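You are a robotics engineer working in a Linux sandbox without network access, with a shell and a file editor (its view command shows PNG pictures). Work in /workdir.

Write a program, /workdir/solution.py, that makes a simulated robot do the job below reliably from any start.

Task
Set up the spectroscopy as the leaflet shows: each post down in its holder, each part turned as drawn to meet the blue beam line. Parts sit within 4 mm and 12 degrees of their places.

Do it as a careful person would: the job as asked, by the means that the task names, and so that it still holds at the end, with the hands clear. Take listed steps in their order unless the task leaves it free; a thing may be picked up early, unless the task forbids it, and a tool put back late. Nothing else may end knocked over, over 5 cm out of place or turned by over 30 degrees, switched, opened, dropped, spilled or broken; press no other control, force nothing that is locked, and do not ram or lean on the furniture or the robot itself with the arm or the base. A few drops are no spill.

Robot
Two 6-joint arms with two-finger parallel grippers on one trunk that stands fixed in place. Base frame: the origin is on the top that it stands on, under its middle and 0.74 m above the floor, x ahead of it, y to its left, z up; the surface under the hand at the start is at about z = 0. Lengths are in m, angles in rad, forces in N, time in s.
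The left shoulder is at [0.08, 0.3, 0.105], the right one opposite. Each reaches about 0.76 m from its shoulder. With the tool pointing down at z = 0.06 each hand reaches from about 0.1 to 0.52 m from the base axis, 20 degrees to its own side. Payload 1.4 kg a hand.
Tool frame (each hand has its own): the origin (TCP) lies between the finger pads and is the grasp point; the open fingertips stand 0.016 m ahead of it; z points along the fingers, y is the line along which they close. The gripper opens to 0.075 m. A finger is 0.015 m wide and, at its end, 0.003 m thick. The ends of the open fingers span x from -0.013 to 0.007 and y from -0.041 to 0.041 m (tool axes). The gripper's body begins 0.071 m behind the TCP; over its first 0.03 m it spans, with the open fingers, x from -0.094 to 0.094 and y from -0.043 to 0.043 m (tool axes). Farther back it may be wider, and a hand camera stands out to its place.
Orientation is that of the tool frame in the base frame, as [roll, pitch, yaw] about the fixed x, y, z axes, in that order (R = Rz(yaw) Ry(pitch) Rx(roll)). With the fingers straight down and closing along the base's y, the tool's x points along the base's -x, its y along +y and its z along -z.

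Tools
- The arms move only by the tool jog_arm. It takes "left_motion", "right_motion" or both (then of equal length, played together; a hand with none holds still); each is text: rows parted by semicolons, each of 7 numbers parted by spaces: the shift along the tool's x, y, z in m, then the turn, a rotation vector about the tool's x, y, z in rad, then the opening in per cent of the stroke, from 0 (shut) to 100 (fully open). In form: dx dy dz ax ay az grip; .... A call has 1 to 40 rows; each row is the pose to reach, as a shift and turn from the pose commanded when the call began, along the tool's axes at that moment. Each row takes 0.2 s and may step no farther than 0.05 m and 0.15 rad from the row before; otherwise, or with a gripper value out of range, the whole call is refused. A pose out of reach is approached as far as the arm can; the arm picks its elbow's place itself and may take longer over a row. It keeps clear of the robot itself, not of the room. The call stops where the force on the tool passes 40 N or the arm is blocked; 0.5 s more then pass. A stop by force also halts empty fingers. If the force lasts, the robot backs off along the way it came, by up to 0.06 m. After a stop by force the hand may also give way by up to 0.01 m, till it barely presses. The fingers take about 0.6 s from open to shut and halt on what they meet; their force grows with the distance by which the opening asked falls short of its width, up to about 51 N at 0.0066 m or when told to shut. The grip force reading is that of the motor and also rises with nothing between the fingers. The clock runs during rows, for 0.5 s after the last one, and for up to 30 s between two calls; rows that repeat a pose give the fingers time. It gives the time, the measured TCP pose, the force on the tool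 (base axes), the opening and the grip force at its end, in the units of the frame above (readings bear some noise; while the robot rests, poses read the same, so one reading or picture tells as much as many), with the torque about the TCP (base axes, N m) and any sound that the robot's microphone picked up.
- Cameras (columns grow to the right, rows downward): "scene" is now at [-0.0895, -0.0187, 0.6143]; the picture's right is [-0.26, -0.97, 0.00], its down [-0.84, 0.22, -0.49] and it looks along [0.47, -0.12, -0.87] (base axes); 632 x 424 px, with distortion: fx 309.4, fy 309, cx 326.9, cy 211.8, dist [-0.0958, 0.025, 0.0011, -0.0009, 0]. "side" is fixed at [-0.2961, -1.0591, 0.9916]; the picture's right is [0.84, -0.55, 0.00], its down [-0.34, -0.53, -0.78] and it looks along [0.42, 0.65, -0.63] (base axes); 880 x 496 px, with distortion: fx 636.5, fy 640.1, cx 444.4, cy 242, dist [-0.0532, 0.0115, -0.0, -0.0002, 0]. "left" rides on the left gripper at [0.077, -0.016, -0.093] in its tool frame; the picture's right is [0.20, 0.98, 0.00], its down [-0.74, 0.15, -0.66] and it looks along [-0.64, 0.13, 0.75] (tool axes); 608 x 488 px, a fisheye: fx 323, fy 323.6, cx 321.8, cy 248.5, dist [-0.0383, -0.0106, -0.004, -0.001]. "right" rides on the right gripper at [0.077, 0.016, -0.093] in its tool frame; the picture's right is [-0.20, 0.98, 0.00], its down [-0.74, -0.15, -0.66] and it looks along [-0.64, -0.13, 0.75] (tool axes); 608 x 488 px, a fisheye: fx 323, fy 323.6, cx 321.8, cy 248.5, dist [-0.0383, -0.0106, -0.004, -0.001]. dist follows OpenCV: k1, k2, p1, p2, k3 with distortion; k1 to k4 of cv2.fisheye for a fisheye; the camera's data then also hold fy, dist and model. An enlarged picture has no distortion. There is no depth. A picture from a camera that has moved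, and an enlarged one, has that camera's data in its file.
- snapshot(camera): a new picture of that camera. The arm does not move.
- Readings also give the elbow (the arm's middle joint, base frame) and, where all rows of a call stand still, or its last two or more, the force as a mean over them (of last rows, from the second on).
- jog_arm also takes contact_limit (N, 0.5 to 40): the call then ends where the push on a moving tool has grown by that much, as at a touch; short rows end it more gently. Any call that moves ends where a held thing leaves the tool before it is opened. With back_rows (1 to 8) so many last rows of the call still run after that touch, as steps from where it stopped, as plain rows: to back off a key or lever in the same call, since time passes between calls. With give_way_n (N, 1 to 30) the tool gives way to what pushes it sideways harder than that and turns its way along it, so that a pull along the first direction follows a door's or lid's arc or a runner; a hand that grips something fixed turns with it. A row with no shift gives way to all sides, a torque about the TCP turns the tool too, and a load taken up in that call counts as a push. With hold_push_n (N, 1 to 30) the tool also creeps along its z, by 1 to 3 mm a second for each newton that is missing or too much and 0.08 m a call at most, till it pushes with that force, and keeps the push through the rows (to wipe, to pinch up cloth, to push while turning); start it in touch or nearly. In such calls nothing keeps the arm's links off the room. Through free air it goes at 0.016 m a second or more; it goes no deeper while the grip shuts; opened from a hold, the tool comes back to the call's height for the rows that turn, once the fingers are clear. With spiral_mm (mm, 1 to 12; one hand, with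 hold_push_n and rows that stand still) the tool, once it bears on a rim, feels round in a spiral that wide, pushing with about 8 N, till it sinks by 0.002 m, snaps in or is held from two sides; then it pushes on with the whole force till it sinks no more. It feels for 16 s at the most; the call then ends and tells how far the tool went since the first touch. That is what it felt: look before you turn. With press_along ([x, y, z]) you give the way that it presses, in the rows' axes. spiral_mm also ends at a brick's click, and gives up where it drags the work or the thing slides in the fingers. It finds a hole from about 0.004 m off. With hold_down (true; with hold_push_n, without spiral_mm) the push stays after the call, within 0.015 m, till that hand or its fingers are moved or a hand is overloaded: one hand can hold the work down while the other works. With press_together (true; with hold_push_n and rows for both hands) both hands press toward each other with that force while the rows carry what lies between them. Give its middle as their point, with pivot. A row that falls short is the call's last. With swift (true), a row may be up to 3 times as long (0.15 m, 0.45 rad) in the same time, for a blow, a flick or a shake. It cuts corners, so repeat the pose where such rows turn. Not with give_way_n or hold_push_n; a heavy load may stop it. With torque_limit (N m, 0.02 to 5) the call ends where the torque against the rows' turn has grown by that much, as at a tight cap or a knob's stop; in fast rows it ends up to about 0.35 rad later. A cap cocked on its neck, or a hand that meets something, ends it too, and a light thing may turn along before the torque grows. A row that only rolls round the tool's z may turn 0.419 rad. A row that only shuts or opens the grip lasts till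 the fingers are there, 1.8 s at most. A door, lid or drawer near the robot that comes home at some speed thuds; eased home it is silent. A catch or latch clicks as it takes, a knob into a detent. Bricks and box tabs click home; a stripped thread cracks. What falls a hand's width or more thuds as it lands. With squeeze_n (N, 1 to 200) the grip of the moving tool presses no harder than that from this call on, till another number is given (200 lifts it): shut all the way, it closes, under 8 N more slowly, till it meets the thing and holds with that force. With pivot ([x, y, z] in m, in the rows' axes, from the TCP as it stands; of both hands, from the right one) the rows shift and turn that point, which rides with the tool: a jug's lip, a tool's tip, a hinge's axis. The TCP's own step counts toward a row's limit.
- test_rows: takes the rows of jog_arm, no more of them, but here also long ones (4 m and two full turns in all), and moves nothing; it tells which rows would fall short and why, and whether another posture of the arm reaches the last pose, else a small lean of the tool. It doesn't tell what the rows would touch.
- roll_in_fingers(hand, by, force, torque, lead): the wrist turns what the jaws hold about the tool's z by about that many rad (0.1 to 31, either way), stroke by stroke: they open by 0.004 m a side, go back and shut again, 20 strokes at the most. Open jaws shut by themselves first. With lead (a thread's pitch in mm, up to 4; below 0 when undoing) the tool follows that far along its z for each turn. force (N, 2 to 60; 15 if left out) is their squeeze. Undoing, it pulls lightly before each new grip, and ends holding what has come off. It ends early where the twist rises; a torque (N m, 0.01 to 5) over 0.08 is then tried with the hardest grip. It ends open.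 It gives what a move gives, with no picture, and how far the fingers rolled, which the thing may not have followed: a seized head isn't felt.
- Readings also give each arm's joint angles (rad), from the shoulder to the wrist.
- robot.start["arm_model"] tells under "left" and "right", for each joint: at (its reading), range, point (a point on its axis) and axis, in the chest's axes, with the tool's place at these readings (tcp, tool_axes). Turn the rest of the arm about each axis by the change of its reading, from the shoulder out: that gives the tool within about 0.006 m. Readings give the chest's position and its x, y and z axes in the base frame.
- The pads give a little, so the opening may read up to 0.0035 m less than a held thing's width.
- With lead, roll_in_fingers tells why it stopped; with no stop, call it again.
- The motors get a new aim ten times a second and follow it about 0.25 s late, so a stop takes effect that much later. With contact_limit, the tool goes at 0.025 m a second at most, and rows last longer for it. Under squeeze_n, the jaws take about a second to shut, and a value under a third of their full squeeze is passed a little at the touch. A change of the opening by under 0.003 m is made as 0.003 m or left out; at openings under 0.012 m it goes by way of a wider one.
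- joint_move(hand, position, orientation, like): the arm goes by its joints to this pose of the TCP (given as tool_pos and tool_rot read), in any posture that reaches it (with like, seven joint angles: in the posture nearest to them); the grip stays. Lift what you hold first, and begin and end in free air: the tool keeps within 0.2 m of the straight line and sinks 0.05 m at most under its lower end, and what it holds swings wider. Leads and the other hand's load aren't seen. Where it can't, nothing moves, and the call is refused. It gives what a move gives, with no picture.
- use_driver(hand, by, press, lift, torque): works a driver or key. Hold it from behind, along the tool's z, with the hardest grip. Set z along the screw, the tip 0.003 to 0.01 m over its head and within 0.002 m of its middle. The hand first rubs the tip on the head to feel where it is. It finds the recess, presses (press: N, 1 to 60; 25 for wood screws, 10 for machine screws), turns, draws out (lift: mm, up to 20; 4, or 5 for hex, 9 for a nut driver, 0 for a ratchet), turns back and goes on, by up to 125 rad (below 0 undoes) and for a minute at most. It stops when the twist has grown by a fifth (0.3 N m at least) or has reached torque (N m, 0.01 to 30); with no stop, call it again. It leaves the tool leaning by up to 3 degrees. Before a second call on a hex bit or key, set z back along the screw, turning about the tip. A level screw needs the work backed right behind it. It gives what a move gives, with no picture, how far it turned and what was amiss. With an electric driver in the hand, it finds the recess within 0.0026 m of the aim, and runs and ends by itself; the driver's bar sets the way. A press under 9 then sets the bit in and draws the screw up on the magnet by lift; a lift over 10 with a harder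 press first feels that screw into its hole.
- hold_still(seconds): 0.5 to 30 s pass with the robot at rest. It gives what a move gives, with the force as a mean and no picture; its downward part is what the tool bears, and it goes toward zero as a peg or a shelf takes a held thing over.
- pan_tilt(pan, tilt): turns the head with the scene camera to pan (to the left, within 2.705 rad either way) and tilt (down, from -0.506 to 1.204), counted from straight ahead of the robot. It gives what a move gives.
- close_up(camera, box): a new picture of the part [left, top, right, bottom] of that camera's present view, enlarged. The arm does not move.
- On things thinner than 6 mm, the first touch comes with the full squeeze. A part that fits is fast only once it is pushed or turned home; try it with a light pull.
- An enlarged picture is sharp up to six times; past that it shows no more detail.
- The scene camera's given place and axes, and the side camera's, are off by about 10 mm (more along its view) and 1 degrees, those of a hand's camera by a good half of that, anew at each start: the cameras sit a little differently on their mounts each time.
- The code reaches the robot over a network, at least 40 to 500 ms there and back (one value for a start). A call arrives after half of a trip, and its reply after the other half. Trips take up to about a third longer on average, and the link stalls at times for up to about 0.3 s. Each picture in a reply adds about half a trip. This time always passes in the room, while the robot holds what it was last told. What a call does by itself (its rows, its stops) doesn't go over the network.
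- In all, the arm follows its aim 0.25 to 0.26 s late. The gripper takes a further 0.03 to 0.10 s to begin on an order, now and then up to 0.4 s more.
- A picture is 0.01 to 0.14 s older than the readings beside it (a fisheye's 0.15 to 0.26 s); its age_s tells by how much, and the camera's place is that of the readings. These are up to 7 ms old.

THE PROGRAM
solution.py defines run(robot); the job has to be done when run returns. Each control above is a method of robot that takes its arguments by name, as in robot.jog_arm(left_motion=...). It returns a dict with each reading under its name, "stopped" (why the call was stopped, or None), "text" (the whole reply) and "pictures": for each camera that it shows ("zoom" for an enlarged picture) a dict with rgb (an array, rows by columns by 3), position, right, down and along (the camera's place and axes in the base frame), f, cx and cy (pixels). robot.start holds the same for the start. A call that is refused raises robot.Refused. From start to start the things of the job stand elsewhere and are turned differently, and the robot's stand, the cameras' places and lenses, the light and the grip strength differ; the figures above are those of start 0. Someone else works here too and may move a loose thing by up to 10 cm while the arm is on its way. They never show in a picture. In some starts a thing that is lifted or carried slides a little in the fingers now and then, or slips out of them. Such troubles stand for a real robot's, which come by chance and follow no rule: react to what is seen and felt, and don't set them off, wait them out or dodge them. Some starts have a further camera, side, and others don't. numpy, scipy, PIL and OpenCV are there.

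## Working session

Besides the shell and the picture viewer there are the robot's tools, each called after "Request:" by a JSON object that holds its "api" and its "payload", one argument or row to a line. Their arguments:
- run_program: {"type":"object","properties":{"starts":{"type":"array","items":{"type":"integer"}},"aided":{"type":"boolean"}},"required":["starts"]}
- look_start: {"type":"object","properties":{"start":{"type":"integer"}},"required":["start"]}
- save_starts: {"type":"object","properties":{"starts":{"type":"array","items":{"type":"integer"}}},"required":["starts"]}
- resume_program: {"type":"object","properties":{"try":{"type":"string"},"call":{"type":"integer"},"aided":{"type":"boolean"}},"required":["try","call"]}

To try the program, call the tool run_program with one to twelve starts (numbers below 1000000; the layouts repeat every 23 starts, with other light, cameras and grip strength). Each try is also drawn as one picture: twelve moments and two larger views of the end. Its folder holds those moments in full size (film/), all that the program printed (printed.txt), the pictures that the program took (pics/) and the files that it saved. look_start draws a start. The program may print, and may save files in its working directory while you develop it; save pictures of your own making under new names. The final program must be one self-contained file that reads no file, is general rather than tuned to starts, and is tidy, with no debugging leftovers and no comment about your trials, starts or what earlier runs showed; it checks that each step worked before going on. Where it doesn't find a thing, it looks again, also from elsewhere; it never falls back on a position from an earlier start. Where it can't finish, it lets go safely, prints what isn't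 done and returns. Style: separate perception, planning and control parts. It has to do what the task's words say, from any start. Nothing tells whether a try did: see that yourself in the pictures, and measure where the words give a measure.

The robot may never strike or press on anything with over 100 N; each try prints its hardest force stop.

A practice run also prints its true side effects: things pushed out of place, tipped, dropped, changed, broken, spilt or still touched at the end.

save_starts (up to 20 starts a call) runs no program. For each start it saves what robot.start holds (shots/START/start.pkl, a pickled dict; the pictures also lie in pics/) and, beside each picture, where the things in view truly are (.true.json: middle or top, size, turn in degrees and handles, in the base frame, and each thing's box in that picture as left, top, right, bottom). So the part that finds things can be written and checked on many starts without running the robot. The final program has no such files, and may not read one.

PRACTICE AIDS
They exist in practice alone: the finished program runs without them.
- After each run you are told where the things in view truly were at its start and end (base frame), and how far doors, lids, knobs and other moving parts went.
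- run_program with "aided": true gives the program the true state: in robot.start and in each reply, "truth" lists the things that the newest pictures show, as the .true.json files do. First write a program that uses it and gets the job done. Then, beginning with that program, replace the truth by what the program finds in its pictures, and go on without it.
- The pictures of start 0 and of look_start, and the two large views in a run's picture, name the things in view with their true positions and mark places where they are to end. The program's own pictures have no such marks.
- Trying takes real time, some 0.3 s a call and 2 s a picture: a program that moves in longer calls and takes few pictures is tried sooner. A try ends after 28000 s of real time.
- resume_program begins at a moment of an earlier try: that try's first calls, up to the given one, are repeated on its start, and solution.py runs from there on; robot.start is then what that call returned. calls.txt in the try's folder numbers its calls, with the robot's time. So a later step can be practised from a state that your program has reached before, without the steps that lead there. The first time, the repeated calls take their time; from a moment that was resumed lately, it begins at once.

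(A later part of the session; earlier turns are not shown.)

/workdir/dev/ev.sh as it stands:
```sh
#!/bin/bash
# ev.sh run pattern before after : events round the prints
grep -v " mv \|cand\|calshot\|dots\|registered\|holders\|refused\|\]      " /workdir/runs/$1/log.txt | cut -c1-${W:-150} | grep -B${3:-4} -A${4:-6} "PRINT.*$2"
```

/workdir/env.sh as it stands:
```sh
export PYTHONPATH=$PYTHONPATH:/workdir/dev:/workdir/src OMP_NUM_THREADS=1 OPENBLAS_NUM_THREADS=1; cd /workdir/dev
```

```bash
cd /workdir; . ./env.sh; cat vm.py; cat ../src/fit.py ../src/search.py; python vm.py 032_start141:105,107,109,112,114,117,121,124
```

```text
"""python vm.py run:n run:n ... crops from several runs"""
from vw import *
import os
ims=[]
for a in sys.argv[1:]:
    r,ns=a.split(':')
    for n in map(int,ns.split(',')):
        v,t,e=loadv(r,n); ims.append(crop(v,[(KINDS[k].shape,w) for k,w in t],size=int(os.environ.get('SIZE',320)),pad=float(os.environ.get('PAD',1.4)),gain=float(os.environ.get('GAIN',1.3)),text='%s %d'%(r[-7:],n)))
mont(ims,'/workdir/pics/a.png',min(4,len(ims)))
from view import *
from body import *
#--
# ======================================================================
# Perception, part 2: fitting a shape to a picture
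# ======================================================================

# By so many pixels a whole outline may seem too large or too small, which makes its distance unsure.
SIZE_DOUBT = 0.5


def hidden(view, points, blockers):
    """Which points lie outside the picture or behind one of the blockers (things, or rows of balls)."""
    eye = view.pose[:3, 3]
    result = ~view.inside(view.project(points))
    rays, depth = unit(points - eye), np.linalg.norm(points - eye, axis=1)
    for blocker in blockers:
        is_thing = isinstance(blocker, Thing)
        balls = np.r_[blocker.centre, blocker.shape.radius + MM][None] if is_thing else blocker
        along = np.clip(rays @ (balls[:, :3] - eye).T, 0, depth[:, None])
        distance = ((balls[:, :3] - eye) ** 2).sum(1) - 2 * along * (rays @ (balls[:, :3] - eye).T) + along ** 2
        behind = (distance < balls[:, 3] ** 2).any(1) & ~result
        if is_thing and behind.any():
            back = inverse(blocker.pose)
            behind[behind] = blocker.shape.hides(apply(back, points[behind]), apply(back, eye), blocker.halo)
        result |= behind
    return result


class EdgeMatches:
    """For each edge point of a shape in sight, the picture's edges along its normal."""

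    def __init__(self, view, shape, where, reach, blockers):
        numbers, contour = shape.seen_edges(apply(inverse(where), view.pose[:3, 3]))
        points = apply(where, shape.edge[numbers])
        pixels = view.project(points)
        tangent = view.project(points + MM * shape.edge_along[numbers] @ where[:3, :3].T) - pixels
        length = np.minimum(np.linalg.norm(tangent, axis=1) / (MM * view.scale(points)), 1)
        weight = length * np.where(contour, 1.0, 0.6 * shape.edge_sharp[numbers])
        keep = (length > 0.2) & ~hidden(view, points, blockers)
        self.in_sight = weight[keep].sum() / (weight.sum() + 1e-9)
        self.points, self.pixels, self.weight = shape.edge[numbers[keep]], pixels[keep], weight[keep]
        self.normal = unit(tangent[keep])[:, ::-1] * (1, -1)
        _, tensor, floor = layers(view)
        steps = np.arange(-np.ceil(reach) - 1, np.ceil(reach) + 1.1)
        spots = self.pixels[:, None] + steps[:, None] * self.normal[:, None]
        profile = across(sample(tensor, spots), self.normal[:, :1], self.normal[:, 1:])
        before, here, after = profile[:, :-2], profile[:, 1:-1], profile[:, 2:]
        peak = np.maximum(np.where((here > before) & (here >= after), here, 0) - floor, 0)
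        bend = np.maximum(2 * here - before - after, 1e-9)
        self.offset = steps[1:-1] + np.clip(0.5 * (after - before) / bend, -0.5, 0.5)
        self.clear, self.strong = peak / (peak + floor), peak / (peak + 0.08)

    def met(self, spread):
        """How well each point is met by an edge, and how well it would be by chance."""
        met = [(self.clear * np.exp(-0.5 * (self.offset / spread - at) ** 2)).max(1, initial=0)
               for at in (0, -5, -3.5, 3.5, 5)]
        return met[0], np.mean(met[1:], axis=0)

    def length_met(self, spread):
        """The length of the picture's edges that are explained, and that of the shape's; overlaps count once."""
        met, chance = self.met(spread)
        apart = (self.pixels[:, None] - self.pixels).astype(np.float32)
        aside = (apart * self.normal[:, None]).sum(2)
        crowd = np.exp(-(apart ** 2).sum(2) / 72 - aside ** 2 / 9) * (self.normal @ self.normal.T) ** 2
        return (met - 0.5 * chance - 0.15) @ (1 / crowd.sum(1)), (1 / crowd.sum(1)).sum()

    def share_met(self, spread):
        """The share of the edges that are met beyond chance, all directions counting about alike."""
        met, chance = self.met(spread)
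        angles = np.arctan2(self.normal[:, 1], self.normal[:, 0])
        weights = self.weight * np.cos(angles - np.arange(6)[:, None] * np.pi / 6) ** 10
        counts = weights.sum(1) / (weights.sum() + 1e-9)
        chance = 0.6 * chance @ weights.T / (weights.sum(1) + 1e-9)
        shares = np.maximum(weights @ met / (weights.sum(1) + 1e-9) - chance, 0) / (1 - chance)
        return float(np.average((shares + 0.02) ** 0.3, weights=counts ** 0.25 + 1e-9) ** (1 / 0.3))


def pose_error(where, reference, middle):
    """Shift of a shape's middle and its turn, from a reference pose, in the world's axes."""
    return np.r_[apply(where, middle) - apply(reference, middle), turn_vector(where[:3, :3] @ reference[:3, :3].T)]


def belief(reference, shifts, turns, axes=np.eye(3)):
    """A pose that is expected, with its information matrix from the spreads along and about the axes."""
    frame = np.kron(np.eye(2), axes)
    return reference, frame @ np.diag(np.r_[shifts * np.ones(3), turns * np.ones(3)] ** -2.0) @ frame.T


def fit_pose(view, shape, where, beliefs, blockers, reach=4 * MM):
    """Moves a shape till its edges lie on the picture's. Gives the pose and its information matrix."""
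    first = max(reach * view.scale(apply(where, shape.middle)), 2.5)
    for pixel_reach in np.r_[np.geomspace(first, 2, 2 + int(np.log(first / 2) / 0.45)), 2]:
        matches = EdgeMatches(view, shape, where, pixel_reach, blockers)
        spread = pixel_reach / 2.5
        for _ in range(3):
            centre, points = apply(where, shape.middle), apply(where, matches.points)
            pixels = view.project(points + 1e-4 * np.r_[[np.zeros(3)], np.eye(3)][:, None])
            slope = (((pixels[1:] - pixels[0]) * matches.normal).sum(2) / 1e-4).T
            slope = np.c_[slope, np.cross(points - centre, slope)]
            miss = matches.offset - ((pixels[0] - matches.pixels) * matches.normal).sum(1, keepdims=True)
            vote = (matches.clear * (0.15 + matches.strong) * np.exp(-0.5 * (miss / spread) ** 2)) ** 2
            total = vote.sum(1) + 1e-12
            weight = 0.5 * matches.weight * np.sqrt(total) / (np.sqrt(total) + 0.15) / (1 + spread ** 2)
            information = slope.T @ (slope * weight[:, None])
            pull = slope.T @ (weight * (vote * miss).sum(1) / total)
            nearer = np.r_[centre - view.pose[:3, 3], 0, 0, 0] * SIZE_DOUBT / (shape.radius * view.scale(centre))
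            unsure = np.eye(6) - np.outer(information @ nearer, nearer) / (1 + nearer @ information @ nearer)
            information, pull = unsure @ information, unsure @ pull
            for reference, strength in beliefs:
                information = information + strength
                pull = pull - strength @ pose_error(where, reference, shape.middle)
            step = np.linalg.solve(information + np.diag([3e3] * 3 + [5] * 3), pull)
            where = shifted(turned_about(where, centre, turn(step[3:])), step[:3])
    return where, information


def edge_spread(view, shape, where):
    return np.clip(0.5 * MM * view.scale(apply(where, shape.middle)), 0.8, 2.0)


def likeness(view, shape, where, blockers):
    """How well the picture bears a pose out, from 0 to 1, and the share of the shape that is in sight."""
    spread = edge_spread(view, shape, where)
    matches = EdgeMatches(view, shape, where, 6 * spread, blockers)
    numbers, slant = shape.seen_skin(apply(inverse(where), view.pose[:3, 3]))
    points = apply(where, shape.skin[numbers])
    weight = slant * PAINT_WEIGHTS[shape.skin_paint[numbers]] * ~hidden(view, points, blockers)
    colours = sample(layers(view)[0], view.project(points))
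    fits = view.paints(colours[None])[shape.skin_paint[numbers], 0, np.arange(len(numbers))]
    glaring = (colours > 235).sum(1) > 1
    paint = float(np.maximum(fits, 0.6 * glaring) @ weight / (weight.sum() + 1e-9))
    return matches.share_met(spread) * paint * ramp(matches.in_sight, 0.05, 0.3), matches.in_sight


def rival_fit(view, shape, where, starts, expected, blockers):
    """A fit from one of the starts that the picture bears out clearly better than the given pose, or None."""
    spread = edge_spread(view, shape, where)
    met, length = EdgeMatches(view, shape, where, 6 * spread, blockers).length_met(spread)
    least, best_gain, best = max(likeness(view, shape, where, blockers)[0], 0.25), 0.0, None
    for start in starts:
        fit = fit_pose(view, shape, start, [expected], blockers, 5 * MM)
        if likeness(view, shape, fit[0], blockers)[0] > least:
            error = np.linalg.norm(pose_error(fit[0], where, shape.middle).reshape(2, 3), axis=1)
            gain = (EdgeMatches(view, shape, fit[0], 6 * spread, blockers).length_met(spread)[0] - met) / (length + 1)
            gain -= min(0.03 + error @ (6, 0.35), 0.2)
            if gain > best_gain:
                best_gain, best = gain, fit
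    return best
from fit import *
#--
# ======================================================================
# Perception, part 3: searching a picture for a shape
# ======================================================================

def scan(view, shape, turns, spot, grain, steps=7):
    """Tries a shape, lying in each of the turns, at places round a spot on its level.

    Gives (score, pose) for the best place of each turn."""
    turns, eye = np.asarray(turns), view.pose[:3, 3]
    origins = np.c_[spot[:2] - (turns @ shape.middle)[:, :2], spot[2] - (turns[:, 2] @ shape.corners.T).min(1)]
    glances = [shape.glance(rotation.T @ (eye - origin)) for rotation, origin in zip(turns, origins)]
    edges, faces = (np.array(column) for column in zip(*glances))
    count, back = edges.shape[1], turns.swapaxes(1, 2)
    points = np.concatenate([shape.edge[edges], shape.skin[faces]], 1) @ back + origins[:, None]
    factor = max(1.0, 1.3 ** round(np.log(0.5 * grain * view.scale(points.mean((0, 1)))) / np.log(1.3)))
    maps = view.coarse(factor)
    pixels, by_x, by_y = ((view.project(points + grain * axis) + 0.5) / factor + 1 for axis in (0, X, Y))
    tangent = (view.project(points[:, :count] + MM * shape.edge_along[edges] @ back) + 0.5) / factor + 1
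    tangent -= pixels[:, :count]
    direction = np.round(np.arctan2(-tangent[..., 0], tangent[..., 1]) * 8 / np.pi).astype(int) % 8
    layer = np.c_[direction, 8 + shape.skin_paint[faces]] * maps[0].size
    shifts = np.mgrid[-steps:steps + 1, -steps:steps + 1].reshape(2, -1).astype(np.float32)
    index = layer[..., None].astype(np.int32)
    for k, stride, size in ((0, 1, maps.shape[2]), (1, maps.shape[2], maps.shape[1])):
        slopes = np.stack([by_x[..., k] - pixels[..., k], by_y[..., k] - pixels[..., k], pixels[..., k]], -1)
        places = slopes.astype(np.float32) @ np.r_[shifts, np.ones_like(shifts[:1])]
        index = index + np.clip(places, 0, size - 1).astype(np.int32) * np.int32(stride)
    values = maps.ravel().take(index)
    scores = np.maximum(values[:, :count].mean(1, np.float32), 0) * values[:, count:].mean(1, np.float32) / 120 ** 2
    best = scores.argmax(1)
    return [(scores[k, b], pose(origins[k] + grain * np.r_[shifts[:, b], 0], turns[k])) for k, b in enumerate(best)]


def best_guesses(guesses, shape, twins, count):
    """The best of the scored poses, leaving out those close to a better one."""
    kept = []
    for guess in sorted(guesses, key=lambda g: -g[0])[:40 * count]:
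        errors = [pose_error(guess[1] @ twin, other[1], shape.middle) for other in kept for twin in twins]
        if all(np.linalg.norm(e[:3]) > 0.2 * shape.radius or np.linalg.norm(e[3:]) > 0.4 for e in errors):
            kept.append(guess)
            if len(kept) == count:
                break
    return kept


def shows_paint(view, paint, points, radius):
    """Whether the picture has some of that paint (None: some edges) within a radius of each point."""
    factor = 1.3 ** 3
    maps, reach = view.coarse(factor), radius * view.scale(points) / factor
    found = maps[8 + PAINTS.index(paint)] > 70 if paint else maps[:8].max(0) > 40
    sums, pixels = cv2.integral(found.astype(np.uint8)), view.project(points) / factor + 1
    (left, top), (right, bottom) = (np.clip(pixels + s * reach[:, None], 0, found.shape[::-1]).astype(int).T
                                    for s in SIGNS)
    area = sums[bottom, right] - sums[top, right] - sums[bottom, left] + sums[top, left]
    return area * (radius / reach) ** 2 > 60 * MM ** 2


def board_dots(view, board):
    """Pixels of the dark dots seen on and about the board, found in a picture as from above."""
    grid = np.mgrid[-140:141:1 / 1.5, -180:181:1 / 1.5][::-1] * MM
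    pixels = view.project(apply(board, np.stack([*grid, np.full_like(grid[0], DOTS[0, 2])], -1)))
    flat = sample(np.log(view.rgb.astype(np.float32).mean(2) + 8), pixels)
    disc = cv2.getStructuringElement(cv2.MORPH_ELLIPSE, (17, 17))
    depth = cv2.morphologyEx(cv2.GaussianBlur(flat, (0, 0), 1), cv2.MORPH_CLOSE, disc) - flat
    stats = cv2.connectedComponentsWithStats(((depth > 0.22) & view.inside(pixels)).astype(np.uint8))[2]
    dots = []
    for x, y, width, height, area in stats[1:]:
        if max(25, 0.6 * width * height) < area < 130 and max(width, height) < min(16, 1.6 * min(width, height)):
            patch = np.s_[max(y - 1, 0):y + height + 1, max(x - 1, 0):x + width + 1]
            weight = 1 - np.exp(-depth[patch])
            weight = np.maximum(weight - 0.3 * weight.max(), 0)[..., None]
            dots.append((pixels[patch] * weight).sum((0, 1)) / weight.sum())
    return np.reshape(dots, (-1, 2))


def fit_dots(view, board, reach=7 * MM, least=12, spreads=(0.03, 0.1)):
    """The board's pose in the camera's frame and the middle of the dots that gave it, or None."""
    dots, start = board_dots(view, board), inverse(view.pose) @ board
    if len(dots) < least:
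        return None
    tree, local = cKDTree(dots), start
    for tolerance in (reach, 0.6 * reach, 2.5 * MM, 1.2 * MM, 0.7 * MM):
        points = apply(local, DOTS)
        distance, nearest = tree.query(view.pixels(points))
        met = distance < np.maximum(tolerance * view.focal[0] / np.linalg.norm(points, axis=1), 0.8)
        if met.sum() < least:
            return None
        middle = DOTS[met].mean(0)

        def moved(x):
            return start @ pose(middle) @ nudge(x) @ pose(-middle)

        def misses(x):
            pixels = view.pixels(apply(moved(x), DOTS[met]))
            return np.r_[(pixels - dots[nearest[met]]).ravel(), 0.3 * x / np.repeat(spreads, 3)]

        local = moved(least_squares(misses, np.zeros(6), loss="soft_l1", f_scale=0.5, x_scale=[0.1] * 3 + [1] * 3,
                                    max_nfev=12).x)
    on_board = np.all(np.abs(apply(inverse(board), view.on_level(dots, DOTS[0, 2]))[:, :2]) < (0.15, 0.11), axis=1)
    return (local, middle) if met.sum() > 0.45 * on_board.sum() else None
```

View /workdir/pics/a.png

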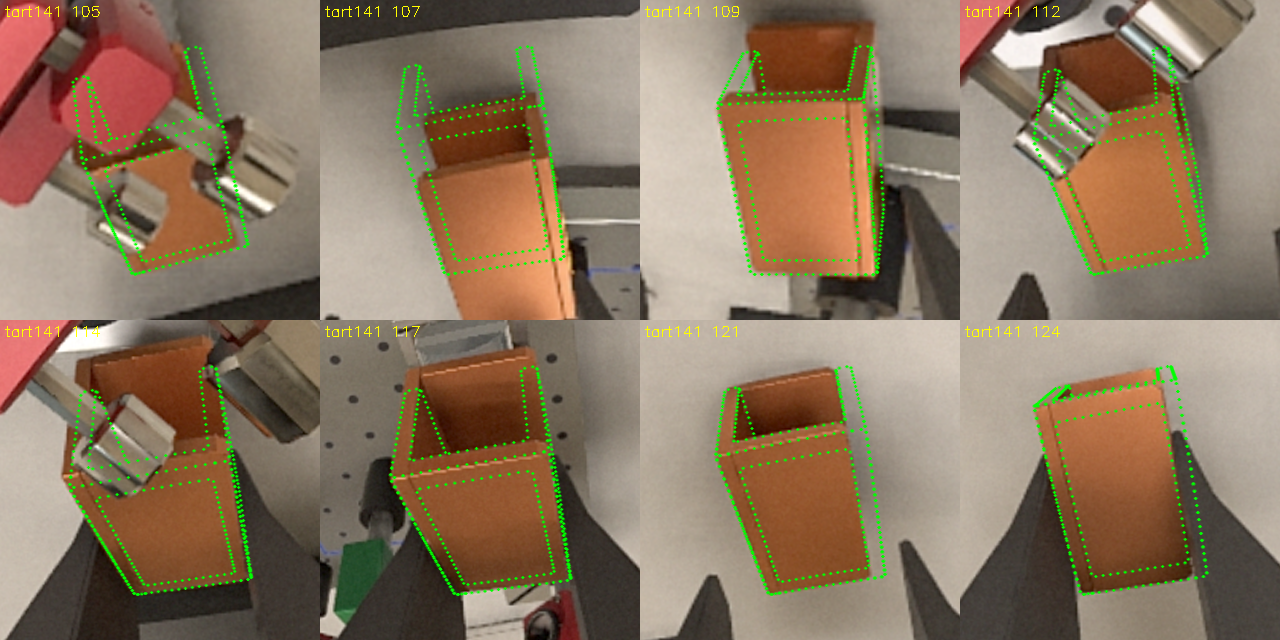

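```bash
cd /workdir; . ./env.sh; cat vw.py; sed -n 1,200p tracer.py | grep -n "def save\|pkl\|dump" ; ls ../runs/032_start141 | grep -v "^v[0-9]" | head -30
```

```text
"""python vw.py run n1 n2 ...: crops of saved hand views with the fitted edges"""
from load import *
from goals import *
def loadv(run,n):
    f=glob.glob(f'/workdir/runs/{run}*/v{n:03d}_*.pkl') if not str(run).endswith('.pkl') else [run]
    d,things,extra=pickle.load(open(f[0],'rb')); v=View.__new__(View); v.__dict__.update(d); v.rgb=cv2.imdecode(d['rgb'],1)
    v.open,v.openings=np.full(v.rgb.shape[:2],255,np.uint8),0; return v,things,extra
def loadw(run):
    d=pickle.load(open(sorted(glob.glob(f'/workdir/runs/{run}*/world*.pkl'),key=lambda f:int(f.split('world')[-1][:-4]))[0],'rb')); W=World([np.array([.06,.3,0]),np.array([.06,-.3,0])]); W.put_board(d['board'])
    W.stands=[Thing(STANDS[k],p) for k,p in d['stands']]; W.leaflet=[Thing(LEAFLET,p) for p in d['leaflet']]; W.parts=[Thing(KINDS[k].shape,p,KINDS[k]) for k,p in d['parts']]; W.trodden=[p.centre[:2] for p in W.parts]; W.models=d['models']; return W
def crop(v,things,size=420,pad=1.25,extra=(),gain=1.0,text=''):
    sh,w=things[0]; px=v.project(apply(w,sh.corners)); m=(px.min(0)+px.max(0))/2; h=np.ptp(px,axis=0).max()/2*pad; s=size/(2*h)
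    A=np.array([[s,0,-s*(m[0]-h)],[0,s,-s*(m[1]-h)]]); im=cv2.warpAffine(v.rgb[...,::-1],A,(size,size),flags=cv2.INTER_CUBIC); im=np.clip(255*(im/255.)**(1/gain),0,255).astype(np.uint8)
    for k,(sh,w) in enumerate(list(things)+list(extra)):
        n,_=sh.seen_edges(apply(inverse(w),v.pose[:3,3]))
        for p in v.project(apply(w,sh.edge[n]))@A[:,:2].T+A[:,2]: cv2.circle(im,tuple(np.clip(p*8,-1e5,1e5).round().astype(int).tolist()),7,[(0,255,0),(255,255,0),(255,0,255)][min(k,2)],-1,cv2.LINE_AA,3)
    cv2.putText(im,text,(4,16),0,.5,(0,255,255),1); return im
if __name__=='__main__':
    import os
    ims=[]
    for n in map(int,sys.argv[2:]):
        v,t,e=loadv(sys.argv[1],n); ims.append(crop(v,[(KINDS[k].shape,w) for k,w in t],pad=float(os.environ.get('PAD',1.3)),gain=float(os.environ.get('GAIN',1.3)),text=str(n)))
    mont(ims,'/workdir/pics/a.png',min(3,len(ims)))
11:    p=view.__dict__; pickle.dump(({k:(cv2.imencode('.png',p[k])[1] if k=='rgb' else p[k]) for k in('rgb','size','focal','centre','lens','dist','stated','pose')},[(k,w) for k,w in things],extra),open(name+'.pkl','wb')); return name
12:def dump_world(s,name):
13:    W=s.world; pickle.dump(dict(board=W.board,stands=[(STANDS.index(t.shape),t.pose) for t in W.stands],leaflet=[t.pose for t in W.leaflet],parts=[(p.kind.name,p.pose) for p in W.parts],models=[(a.model.errors,a.model.camera) for a in s.arms]),open(name,'wb'))
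30:        if not os.path.exists('standpoints.pkl'): pickle.dump([([packed(v) for v in vs],[b if not isinstance(b,Thing) else (1 if b.shape is FINGERS[1] else -1,b.pose) for b in bs]) for vs,bs in a[1]],open('standpoints.pkl','wb'))
31:        dump_world(s,'world%d.pkl'%N[0]); log('world',len(s.world.stands),len(s.world.leaflet),[(k.name,c) for k,c in missing_kinds(s.world)])
56:def finish(): import resource; log('RSS',resource.getrusage(0).ru_maxrss//1024,'CPU',round(time.process_time())); pickle.dump(MOVES,open('moves.pkl','wb'))
calls.txt
film
film.png
log.txt
moves.pkl
pics
printed.txt
solution.py
standpoints.pkl
start.pkl
world0.pkl
world104.pkl
world106.pkl
world107.pkl
world11.pkl
world111.pkl
world159.pkl
```

```bash
cd /workdir; . ./env.sh; grep -h "update jacket" ../runs/03[012]_start*/log.txt ../runs/02[2-5]_start*/log.txt | awk '{for(i=1;i<=NF;i++) if($i=="jacket"){print $(i+1), $(i+3); break}}' | sort -n | awk '{printf "%s/%s ", $1,$2} END {print ""}'; ./ev.sh 032_start150 "jacket\|cube" 5 9
```

```text
0.09/0.33 0.15/0.99 0.17/1.00 0.20/1.00 0.30/1.00 0.31/1.00 0.32/1.00 0.35/0.69 0.35/0.99 0.36/0.40 0.36/0.97 0.37/0.94 0.37/0.99 0.38/0.97 0.38/1.00 0.38/1.00 0.39/0.72 0.41/0.73 0.41/0.89 0.41/1.00 0.41/1.00 0.42/1.00 0.44/0.98 0.47/0.66 0.47/0.86 0.48/1.00 0.49/1.00 0.49/1.00 0.50/0.98 0.50/1.00 0.52/0.91 0.52/0.99 0.55/0.78 0.57/0.86 0.58/0.86 0.58/0.86 0.59/0.83 0.59/0.92 0.59/1.00 0.62/0.74 0.62/0.97 0.62/1.00 0.62/1.00 0.63/0.77 0.63/0.92 0.63/0.98 0.63/0.98 0.63/1.00 0.63/1.00 0.64/0.76 0.64/0.89 0.64/0.98 0.64/1.00 0.65/0.77 0.65/0.77 0.65/0.79 0.65/1.00 0.65/1.00 0.65/1.00 0.66/0.76 0.67/0.79 0.67/0.86 0.67/0.87 0.67/0.89 0.67/1.00 0.68/0.79 0.68/0.82 0.68/0.85 0.68/0.85 0.68/1.00 0.68/1.00 0.69/0.83 0.69/0.85 0.69/0.85 0.69/1.00 0.69/1.00 0.69/1.00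 0.69/1.00 0.69/1.00 0.70/0.81 0.70/0.88 0.70/0.98 0.70/0.98 0.70/1.00 0.70/1.00 0.70/1.00 0.70/1.00 0.70/1.00 0.70/1.00 0.70/1.00 0.71/0.88 0.71/0.90 0.71/0.93 0.71/0.97 0.71/0.98 0.71/1.00 0.71/1.00 0.71/1.00 0.71/1.00 0.71/1.00 0.71/1.00 0.72/0.76 0.72/0.91 0.72/1.00 0.72/1.00 0.72/1.00 0.72/1.00 0.72/1.00 0.73/0.75 0.73/0.81 0.73/0.98 0.73/1.00 0.73/1.00 0.73/1.00 0.73/1.00 0.73/1.00 0.73/1.00 0.73/1.00 0.74/0.77 0.74/0.87 0.74/1.00 0.74/1.00 0.74/1.00 0.74/1.00 0.74/1.00 0.74/1.00 0.74/1.00 0.74/1.00 0.74/1.00 0.75/0.92 0.75/0.99 0.75/1.00 0.75/1.00 0.75/1.00 0.75/1.00 0.75/1.00 0.75/1.00 0.76/0.84 0.76/0.84 0.76/0.86 0.76/0.87 0.76/0.88 0.76/0.90 0.76/1.00 0.76/1.00 0.76/1.00 0.76/1.00 0.76/1.00 0.76/1.00 0.77/1.00 0.77/1.00 0.77/1.00 0.77/1.00 0.77/1.00 0.77/1.00 0.77/1.00 0.78/0.84 0.78/0.86 0.78/1.00 0.78/1.00 0.78/1.00 0.78/1.00 0.78/1.00 0.78/1.00 0.78/1.00 0.78/1.00 0.78/1.00 0.78/1.00 0.78/1.00 0.78/1.00 0.79/0.97 0.79/1.00 0.79/1.00 0.79/1.00 0.79/1.00 0.79/1.00 0.79/1.00 0.79/1.00 0.79/1.00 0.79/1.00 0.79/1.00 0.79/1.00 0.79/1.00 0.79/1.00 0.79/1.00 0.79/1.00 0.80/0.97 0.80/0.98 0.80/1.00 0.80/1.00 0.80/1.00 0.80/1.00 0.80/1.00 0.80/1.00 0.80/1.00 0.80/1.00 0.80/1.00 0.80/1.00 0.81/0.99 0.81/1.00 0.81/1.00 0.81/1.00 0.81/1.00 0.81/1.00 0.81/1.00 0.81/1.00 0.82/0.97 0.82/0.97 0.82/1.00 0.83/0.98 0.83/0.99 0.83/1.00 0.83/1.00 0.83/1.00 0.83/1.00 0.84/0.98 0.85/0.92 0.85/1.00 0.89/0.97 0.91/1.00 
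[ 241  240]   inhand 0.50 0.50 [ 0.1  0.1 -0.1] [0.1 0.1 0.2] v005_held
[ 246  246]  down to -2.5 [ 0.3 -0.6 -1.8] [-0.2  0.2 -0.1] F [ 0.4  0.  -0.2]
[ 247  247]  down to -2.5 [ 0.6 -0.5 -2.5] [-0.3 -0.2  0. ] F [ 0.4 -0.2 -0.6]
[ 249  249]  down to -5.5 [-0.2 -0.4 -3.5] [-0.4 -0.2 -0.2] F [0.  1.  2.2]
[ 254  255]   update mirror 0.45 sight 1.00 [ 0.1  0.  -0.7] [ 0.4  0.4 -0.3] at [ 180.1 -370.    26.7] v006_mirror
[ 256  255] PLAN early cube, later 9.0, now 10.6 R w20/36/36 lean 18/15 table
[ 257  255] PLAN end mirror 12.5 L w50/66/66 lean 30/60 H0, L~ w44/60/60 lean 15/15 goal
[ 266  270]   update mirror 0.39 sight 1.00 [0.7 0.4 0.2] [-0.   0.3  0.4] at [ 95.2 107.9  22.3] v007_mirror
[ 270  276]   update mirror 0.40 sight 1.00 [-0.1 -0.3 -0.1] [0.2 0.1 0.3] at [ 95.1 107.6  22.2] v008_mirror
[ 274  283]  closed mirror width 50.6 of 50.7 [-0.4  0.1  0.6] [ 0.3  0.  -0. ]
[ 279  286]   inhand 0.45 0.45 [ 0.3  0.4 -0.2] [-0.1 -0.   0. ] v009_held
[ 290  296]   inhand 0.41 0.41 [-0.2  0.1  0.6] [-0.1 -0.1  0.2] v010_held
[ 295  299]   inhand 0.41 0.41 [ 0.1  0.  -0.2] [ 0.1  0.2 -0.2] v011_held
[ 308  314]  down to 26.5 [-0.2 -0.3 28.5] [-0.4 -0.2  0.1] F [ 0.2 -0.8 -1.2]
[ 311  316] bear [-1.7 -1.8 22.7]
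--
[ 378  396]   inhand 0.25 0.25 [-0.3  0.1  0.3] [ 0.4 -0.1  0.3] v019_held
[ 383  400]   inhand 0.25 0.25 [0.  0.1 0. ] [-0.1 -0.   0. ] v020_held
[ 392  412]  down to 20.0 [ 0.4 -0.1 18.4] [ 0.1 -0.1  0.1] F [-1.8  0.9 -2.7]
[ 395  415]  down to -2.5 [ 0.4 -0.   0.5] [-0.1 -0.2  0.1] F [ 1.8 -0.8  0.1]
[ 400  421]   update cradle 0.36 sight 0.93 [ 0.5 -0.5  0.2] [-0.2 -0.2 -0.1] at [401.1  -1.5  61.4] v021_cradle
[ 401  421] PLAN cube table 7.1 L w32/48/48 lean 29/30 goal
[ 406  431]   update cube table 0.63 sight 1.00 [0.3 0.2 0.6] [0.5 0.2 0. ] at [255.  363.9  35.7] v022_cubetable
[ 410  436]   update cube table 0.59 sight 1.00 [0.1 0.1 0.3] [0.  0.2 0.2] at [255. 364.  36.] v023_cubetable
[ 415  445]  closed cube table width 31.3 of 32.0 [ 0.  -0.  -0.3] [ 0.1 -0.   0.1]
[ 419  448]   inhand 0.43 0.43 [ 0.3 -0.1 -0.5] [ 0.5 -0.2 -0.2] v024_held
[ 426  455]   inhand 0.42 0.42 [-0.3  0.1  0.4] [-0.1  0.   0. ] v025_held
[ 431  459]   inhand 0.44 0.44 [ 0.1 -0.1 -0.1] [0.  0.1 0. ] v026_held
[ 450  480]   inhand 0.44 0.44 [ 0.   0.1 -0.1] [ 0. -0. -0.] v027_held
[ 457  488] PRINT the cube table did not go in
[ 471  494] boards [(7.878846258481384e-05, 0.00021535342906764426), (0.00010883239223681725, 5.736934858613372e-05)]
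[ 471  494] PLAN cube table 7.3 L w32/0/48 lean 29/29 goal
[ 479  507]   inhand 0.11 0.46 SLID [6.4 0.4 4.2] [-0.4  3.5  0.3] v028_held
[ 486  514]   inhand 0.46 0.46 [ 0.2 -0.1 -0.3] [ 0.  -0.1  0. ] v029_held
[ 502  531]  down to 26.5 [ 0.7 -0.  24.5] [-0.  -0.1  0.2] F [-0.1 -0.8 -0.8]
[ 504  534]  down to 20.0 [ 0.6 -0.5 19.7] [-0. -0.  0.] F [ 1.7 -3.2  1.4]
[ 508  537]  down to -2.5 [ 0.9 -0.2  0.6] [-0.2 -0.2  0.1] F [-0.2  0.  -0.6]
[ 513  543]   update cube table 0.56 sight 0.79 [ 0.2  0.1 -0.4] [0.2 0.2 0.9] at [400.5 -84.8  60.3] v030_cubetable
[ 515  543] PLAN back mirror 12.4 R w44/60/60 lean 30/60 H6, R w44/60/60 lean 0/0 goal
[ 523  558]   update mirror 0.53 sight 1.00 [ 0.8  0.  -1.5] [-0.5 -0.   0.2] at [ 180.9 -370.    25.2] v031_mirror
[ 529  564]   update mirror 0.56 sight 1.00 [ 0.4  0.  -0.1] [-0.  -0.3 -0.1] at [ 181.3 -370.    25.1] v032_mirror
[ 533  570]  closed mirror width 43.6 of 44.0 [-0.3  0.3  0.3] [-0.1  0.2  0.1]
[ 538  574]   inhand 0.56 0.56 [-0.2 -0.1 -0.4] [-0.   0.   0.2] v033_held
[ 552  584]   inhand 0.49 0.49 [0.  0.  0.3] [-0.1  0.2  0.2] v034_held
[ 557  587]   inhand 0.50 0.50 [-0.  -0.   0.1] [-0.1 -0.  -0.1] v035_held
[ 568  597]  down to 26.5 [ 1.2  1.8 30.1] [ 0.6 -0.2 -0.1] F [ 0.   0.1 -0.5]
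[ 571  600] bear [ 0.3  0.3 24.9]
--
[ 926  974]   update detector 0.51 sight 0.84 [ 0.2 -0.4  0.6] [0.3 0.4 0.1] at [330.6 -85.7  78. ] v069_detector
[ 929  980]   update detector 0.57 sight 0.84 [-0.1 -0.1 -0.2] [ 0.1  0.4 -0.2] at [330.5 -85.8  77.8] v070_detector
[ 935  988]  closed detector width 35.5 of 36.0 [0.1 0.2 0.7] [0.2 0.1 0.2]
[ 944  995]  down to -2.5 [-1.1  1.3 -0.3] [0.4 0.3 0.1] F [1.  1.1 3.2]
[ 950 1000]   update detector 0.58 sight 0.83 [ 0.  -0.2 -0.5] [-0.1  0.6 -0.8] at [331.  -84.8  77.7] v071_detector
[ 952 1000] PLAN cube 18.3 R w20/28/36 lean 37/45 goal
[ 960 1013]   line 0 [ 12   0   0   0   0   0 -19 -28   0   0   0   0]
[ 961 1013]   update cube 0.54 sight 0.55 [ 2.7 -1.4 -1.5] [17.6  0.3 -2.8] at [ 229.8 -182.1   24.1] v072_cube
[ 961 1013] PRINT the cube lies differently than planned for
[ 963 1013] PLAN cube inf 
[ 969 1013] PLAN cube inf 
[ 969 1013] PLAN cell 6.2 L w25/41/41 lean 29/30 goal
[ 983 1038]   update cell 0.45 sight 1.00 [0. 0. 0.] [-0.1  0.  -0.2] at [ 111.4 -129.6   12. ] v073_cell
[ 986 1044]   update cell 0.44 sight 1.00 [0. 0. 0.] [-0.  -0.  -0.1] at [ 111.4 -129.6   12. ] v074_cell
[ 991 1053]  closed cell width 24.7 of 25.4 [ 0.5 -0.1 -0.1] [-0.1 -0.  -0.1]
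[ 995 1056]   inhand 0.37 0.37 [ 0.1 -0.  -0.3] [-0.1 -0.4 -0.1] v075_held
[1004 1062]   inhand 0.32 0.32 [-0.3 -0.   0.3] [-0.1 -0.  -0.1] v076_held
[1004 1062]   update cradle 0.29 sight 0.57 [-0.3  0.1 -0. ] [0.1 0.1 0.4] at [400.9  -1.4  61.3] v077_cradle
[1008 1066]   inhand 0.34 0.34 [-0.   0.1  0.1] [0.  0.  0.1] v078_held
[1008 1066]   update cradle 0.25 sight 0.30 [ 0.6 -0.4  0.3] [ 0.5  0.2 -0.7] at [401.5  -1.7  61.6] v079_cradle
[1019 1078]  down to -1.5 [ 0.4 -0.1  2.2] [-0.4 -0.4  0.1] F [-3.1  2.7 -3. ]
[1022 1080]  down to -2.5 [ 0.4 -0.5  2.3] [-0.4 -0.6  0.1] F [-0.4 -0.5  0.5]
[1027 1086]   update cell 0.35 sight 0.90 [ 1.1 -0.5  0.7] [-1.4 -0.8  0.2] at [402.6  -2.5 102.2] v080_cell
[1032 1086] PLAN cube inf 
[1052 1116]   review cube 0.16 w1.0 [-4.5  1.9 -2.6] [-1.4 -7.4  3.1]
[1074 1126] world 3 1 []
[1074 1126] PLAN cube 7.1 R w20/36/36 lean 24/24 goal
[1081 1149]   line 0 [ 72 -26   0   0 -25 -25   0   0   0   0   0   0]
[1081 1149]   update cube 0.44 sight 1.00 [0.6 0.1 0. ] [0.3 0.3 0.7] at [ 594.3 -341.1   10.2] v081_cube
[1085 1154]   line 0 [ 70 -23   0   0 -24 -24   0   0   0   0   0   0]
[1085 1154]   update cube 0.42 sight 1.00 [-0.4  0.2  0.3] [-0.3  0.3 -0.6] at [ 593.8 -340.9   10.5] v082_cube
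[1092 1168]  closed cube width 19.4 of 20.0 [-1.7 -0.2 -0.6] [0.2 0.4 0.1]
[1097 1171]   inhand 0.48 0.48 [-0.1 -0.1 -0.4] [ 0.1  0.1 -0.2] v083_held
[1104 1177]   inhand 0.48 0.48 [ 0.2 -0.2 -0.2] [0.1 0.2 0. ] v084_held
[1104 1177]   update cube table 0.67 sight 0.81 [-0.3 -0.3  0.2] [-0.4 -0.2 -1. ] at [400.2 -85.1  60.5] v085_cubetable
[1108 1181]   inhand 0.56 0.56 [-0.1  0.1  0.1] [0.  0.  0.1] v086_held
[1108 1181]   update cube table 0.62 sight 0.48 [ 0.1 -0.1  0.1] [-0.  -0.1 -0.6] at [400.3 -85.2  60.6] v087_cubetable
[1113 1186]  down to -3.1 [ 0.3  0.3 -0.3] [ 0.3 -0.  -0.1] F [-0.6  0.4 -0.7]
[1116 1188]  down to -2.5 [ 0.8 -0.1 -0.3] [ 0.3 -0.3 -0.1] F [0.3 1.8 0.4]
[1120 1194]   line 0 [ 69 -25   0   0 -20 -20   0   0   0   0   0   0]
[1120 1194]   update cube 0.43 sight 0.74 [ 0.4  0.2 -0.2] [-0.4  0.   0.5] at [400.6 -84.8 100.6] v088_cube
[1121 1194] PLAN iris 4.4 R w34/50/50 lean 15/15 goal
[1125 1200]   update iris 0.59 sight 1.00 [ 0.1 -0.   0. ] [-0.3  0.3 -0.1] at [ 498.6 -317.9   50.3] v089_iris
[1129 1206]   update iris 0.64 sight 1.00 [ 0.2 -0.  -0. ] [-0.2  0.2 -0. ] at [ 498.8 -317.9   50.3] v090_iris
[1133 1214]  closed iris width 32.8 of 34.0 [0.3 0.3 0.3] [-0.   0.   0.3]
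[1138 1217]   inhand 0.55 0.55 [ 0.2 -0.1 -0.4] [-0.2  0.   0.2] v091_held
[1145 1224]   inhand 0.60 0.60 [ 0.2  0.3 -0.3] [-0.3 -0.  -0. ] v092_held
[1150 1228]   inhand 0.59 0.59 [-0. -0.  0.] [-0.  -0.   0.1] v093_held
[1161 1242]  down to 20.0 [-0.4  0.5 21.5] [ 0.1 -0.   0.1] F [-0.1  0.2 -0.5]
[1165 1245]  down to -2.5 [-0.1  0.4 -0.2] [ 0.1 -0.1  0.2] F [ 0.5  0.7 -0.5]
--
[1353 1444] PLAN jacket 6.0 R w35/51/51 lean 29/30 goal
[1361 1456]   update jacket 0.70 sight 1.00 [-0.2 -0.2  0. ] [-0.3  0.6 -0.3] at [ 331.1 -465.7   15.9] v111_jacket
[1365 1462]   update jacket 0.71 sight 1.00 [-0.1 -0.1  0.1] [ 0.1 -0.   0.1] at [ 331.  -465.8   15.9] v112_jacket
[1370 1469]  closed jacket width 34.9 of 35.0 [ 0.6 -0.   0.6] [ 0.1 -0.1  0.1]
[1376 1472]   inhand 0.70 0.70 [ 0.2 -0.3 -0.7] [ 0.2 -0.1  0. ] v113_held
[1380 1478] PRINT the jacket slipped out of the fingers
[1411 1515] world 3 1 []
[1411 1515] PLAN jacket 5.9 R w35/51/51 lean 29/30 goal
[1416 1523]   update jacket 0.49 sight 1.00 [  8.4 -10.5  -5.6] [-4.3 -3.2  0.2] at [ 389.6 -460.6   10.5] v114_jacket
[1420 1529]   update jacket 0.38 sight 1.00 [-0.2  0.1  1.6] [ 0.8  0.8 -0.1] at [ 389.3 -460.5   12.1] v115_jacket
[1426 1539]  closed jacket width 31.1 of 35.0 [0.6 0.1 1.3] [ 0.1 -0.5 -0.1]
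[1430 1544] PRINT the jacket slipped out of the fingers
[1460 1580] world 3 1 []
[1460 1580] PLAN jacket 6.6 R w35/51/51 lean 29/30 goal
[1464 1586]   update jacket 0.48 sight 1.00 [  9.4 -11.1  -5.2] [-4.3 -2.8  0.4] at [ 387.7 -464.    10.9] v116_jacket
[1468 1592]   update jacket 0.41 sight 1.00 [-0.3  0.   1.4] [ 0.8  0.7 -0.2] at [ 387.3 -463.9   12.3] v117_jacket
[1475 1604]  closed jacket width 31.1 of 35.0 [ 1.1  0.5 -0. ] [ 0.  -0.2  0.1]
[1479 1607]   inhand 0.09 0.29 SLID [ 0.  -2.5 -4.7] [ 0.1  0.8 -1.2] v118_held
[1489 1616]   inhand 0.32 0.32 [ 0.2 -0.3 -0. ] [ 0.8 -0.1  0.5] v119_held
[1489 1616]   update cradle 0.37 sight 0.54 [-0.5  1.1 -0.5] [-0.5 -0.2  0.2] at [401.   -0.7  61.1] v120_cradle
[1501 1622]   inhand 0.31 0.31 [-0.2  0.  -0.8] [0.5 1.3 0.1] v121_held
[1501 1622]   update cradle 0.40 sight 0.52 [-0.3  0.4  0.1] [-0.6  0.2  0. ] at [400.6  -0.3  61.3] v122_cradle
[1511 1628] PRINT the jacket did not go in
[1523 1632] boards [(7.735687255211573e-05, 0.0002563315387937855), (0.0001566196760427153, 6.177051553057862e-05)]
[1523 1632] PLAN jacket 11.8 R w35/0/51 lean 32/32 table, L w35/51/51 lean 30/30 goal
[1532 1646]   inhand 0.31 0.31 [-0.2  0.3 -0.2] [-0.7  0.4 -0. ] v123_held
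[1535 1650]   inhand 0.30 0.30 [-0.3 -0.1  0.3] [ 0.1 -0.1 -0.1] v124_held
[1539 1655]  down to -2.5 [-0.6  1.9  1.3] [0.3 0.  0.4] F [-0.4  0.3  1.6]
[1541 1657]  down to -2.5 [-0.4  1.9  1.2] [ 0.4  0.1 -0.1] F [ 0.  -0.5  1.5]
[1545 1662]   update jacket 0.38 sight 1.00 [-0.8  0.3 -1.6] [ 2.7 -0.7 -0.2] at [159.2 -49.7  14.1] v125_jacket
[1545 1662] PLAN jacket 5.7 L w35/51/51 lean 27/30 goal
[1552 1675]   update jacket 0.49 sight 1.00 [ -1.  -11.9   3.8] [ -1.4 -90.9  -1. ] at [158.2 -61.5  18. ] v126_jacket
[1552 1675] PRINT the jacket lies differently than planned for
[1558 1675] PLAN jacket 26.2 R w53/69/69 lean 16/15 table, R w53/69/69 lean 44/45 table, R w35/51/51 lean 30/29 goal
[1568 1675] PLAN jacket 20.4 L w53/69/69 lean 56/35 table, L w35/51/51 lean 20/20 goal
[1578 1675] PLAN jacket 20.4 L w53/69/69 lean 56/35 table, L w35/51/51 lean 20/20 goal
[1589 1703]    route 20 lack 3.9
[1595 1715]   update jacket 0.74 sight 1.00 [ 0.9  1.6 -0.7] [ 0.3  0.4 -0.3] at [159.  -60.   17.2] v127_jacket
[1599 1721]   update jacket 0.75 sight 0.99 [0. 0. 0.] [ 0.1  0.2 -0. ] at [159.  -60.   17.2] v128_jacket
[1603 1728]  closed jacket width 52.7 of 53.0 [-0.4 -0.8 -0.3] [-0.3 -0.1  0. ]
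[1607 1731]   inhand 0.68 0.68 [ 1.1  0.  -1.3] [-0.2  0.3  0.3] v129_held
[1617 1742]   inhand 0.69 0.69 [-0.9  0.5  0.7] [ 0.  -0.1 -0.7] v130_held
--
[1691 1813]  down to -2.5 [-0.6 -0.6 -0.6] [ 0.1 -0.  -0.1] F [ 1.  -1.  -1.4]
[1697 1818]   update jacket 0.64 sight 0.76 [-0.  -0.8 -0.8] [-0.1 -0.7  0.3] at [401.6  -2.3 102.1] v140_jacket
[1714 1844]   review mirror 0.34 w1.0 [-0.1  0.1  0.6] [0.1 0.3 0.7]
[1731 1871]   review mirror 0.40 w2.6 [-0.6 -0.4 -0.3] [-0.6  0.8 -0.4]
[1731 1871]   review mirror 0.36 w2.4 [-0.3 -0.3 -0.2] [-0.2 -0.1 -0. ]
[1731 1871]   review cube table 0.46 w1.4 [ 0.1  0.2 -0.1] [ 0.1 -0.   0.6]
[1731 1871]   review detector 0.51 w3.3 [0.1 0.1 0.5] [ 0.2 -0.3  1.1]
[1731 1871]   review collimator 0.48 w3.3 [-0.   0.9  0.2] [-0.3  0.  -0.1]
[1731 1871]   review cradle 0.30 w0.9 [0. 0. 0.] [0. 0. 0.]
[1731 1871]   review iris 0.47 w2.9 [ 0.2 -0.4 -0.4] [ 0.2 -0.1 -1. ]
[1731 1871]   review mirror 0.32 w1.4 [ 0.8 -0.4 -1.2] [-0.2 -0.1 -0.6]
[1731 1871]   review waveplate 0.49 w3.5 [ 0.1 -0.2  0.5] [-0.1 -0.2  0.1]
[1732 1871]   review cell 0.00 w0.0 [0. 0. 0.] [0. 0. 0.]
[1745 1894]   review cell 0.05 w0.1 [-1.9  2.3  0.4] [   0.9    0.3 -179.7]
[1745 1894]   line 0 [152 -74   0   0 -25 -23 -35 -29   0   0   0   0]
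[1745 1894]   review cube 0.26 w2.9 [-0.5 -0.1  0.3] [0.6 0.9 0.5]
[1745 1894]   review jacket 0.62 w2.8 [-0.3  0.9  0.2] [ 0.4 -0.2 -0.3]
[1748 1899] PRINT All parts are set up.
[1748 1899] RSS 620 CPU 172
```

```bash
cd /workdir; . ./env.sh; grep -h " closed " ../runs/0[23]*_start*/log.txt | sed 's/.*closed //' | python -c "
import sys,collections,numpy as np
d=collections.defaultdict(list)
for l in sys.stdin:
    n,r=l.split(' width '); w=r.split()
    d[(n,float(w[2]))].append(float(w[0])-float(w[2]))
for k in sorted(d): 
    a=np.sort(d[k]); print(k,len(a),a[:4].round(1),np.median(a).round(1),a[-3:].round(1))
"; grep -n "def heading" -A4 ../src/geom.py
```

```text
('cell', 25.0) 25 [-0.7 -0.6 -0.6 -0.6] -0.2 [-0.1  0.   0.1]
('cell', 25.4) 69 [-1.1 -1.  -1.  -0.9] -0.6 [12.1 12.1 12.1]
('collimator', 11.8) 26 [-11.8 -11.8  -0.6  -0.6] -0.4 [-0.3 -0.3 -0.2]
('collimator', 12.7) 1 [-1.] -1.0 [-1.]
('collimator', 34.0) 42 [-0.9 -0.8 -0.8 -0.8] -0.6 [-0.5 -0.5 -0.5]
('cradle', 12.7) 1 [-1.] -1.0 [-1.]
('cradle', 15.8) 6 [-0.8 -0.7 -0.7 -0.7] -0.7 [-0.7 -0.5 -0.4]
('cradle', 36.0) 60 [-1.  -1.  -0.9 -0.9] -0.7 [-0.5 -0.4 -0.3]
('cube', 20.0) 75 [-0.6 -0.6 -0.6 -0.6] -0.5 [-0.2 -0.2 -0.2]
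('cube table', 32.0) 62 [-0.8 -0.8 -0.8 -0.8] -0.6 [-0.5 -0.4 -0.3]
('detector', 21.6) 1 [-0.3] -0.3 [-0.3]
('detector', 27.0) 16 [-0.4 -0.4 -0.4 -0.4] -0.3 [-0.2 -0.2 -0.1]
('detector', 36.0) 62 [-0.7 -0.7 -0.7 -0.7] -0.6 [-0.4 -0.4 -0.3]
('iris', 10.0) 45 [-0.9 -0.9 -0.9 -0.9] -0.7 [-0.6 -0.6 -0.5]
('iris', 12.7) 3 [-1.1 -0.9 -0.9] -0.9 [-1.1 -0.9 -0.9]
('iris', 34.0) 15 [-1.3 -1.3 -1.2 -1.2] -1.2 [-1.1 -1.1 -0.9]
('jacket', 35.0) 61 [-4.3 -3.9 -3.9 -3.6] -0.1 [0. 0. 0.]
('jacket', 53.0) 9 [-0.3 -0.3 -0.2 -0.2] -0.2 [-0.2 -0.2  0. ]
('mirror', 8.9) 7 [-0.7 -0.6 -0.6 -0.6] -0.6 [-0.6 -0.6 -0.5]
('mirror', 12.7) 9 [-1.  -0.8 -0.2 -0.2] 0.2 [0.3 0.3 0.3]
('mirror', 40.8) 57 [-1.2 -1.  -1.  -1. ] 0.7 [2.5 2.6 2.6]
('mirror', 44.0) 142 [-0.7 -0.7 -0.6 -0.6] -0.5 [-0.3 -0.3 -0.3]
('mirror', 50.7) 190 [-50.7  -0.4  -0.3  -0.3] 0.1 [0.3 0.3 0.4]
('waveplate', 12.7) 2 [-1.2  1. ] -0.1 [-1.2  1. ]
('waveplate', 15.0) 41 [-0.8 -0.7 -0.7 -0.7] -0.6 [-0.5 -0.5 -0.5]
('waveplate', 42.0) 16 [-1.3 -1.1 -1.1 -1.1] -1.1 [-1.  -1.  -0.8]
119:def heading(p):
120-    return float(np.arctan2(p[1, 0], p[0, 0]))
121-
122-
123-def gap(a, b):
```

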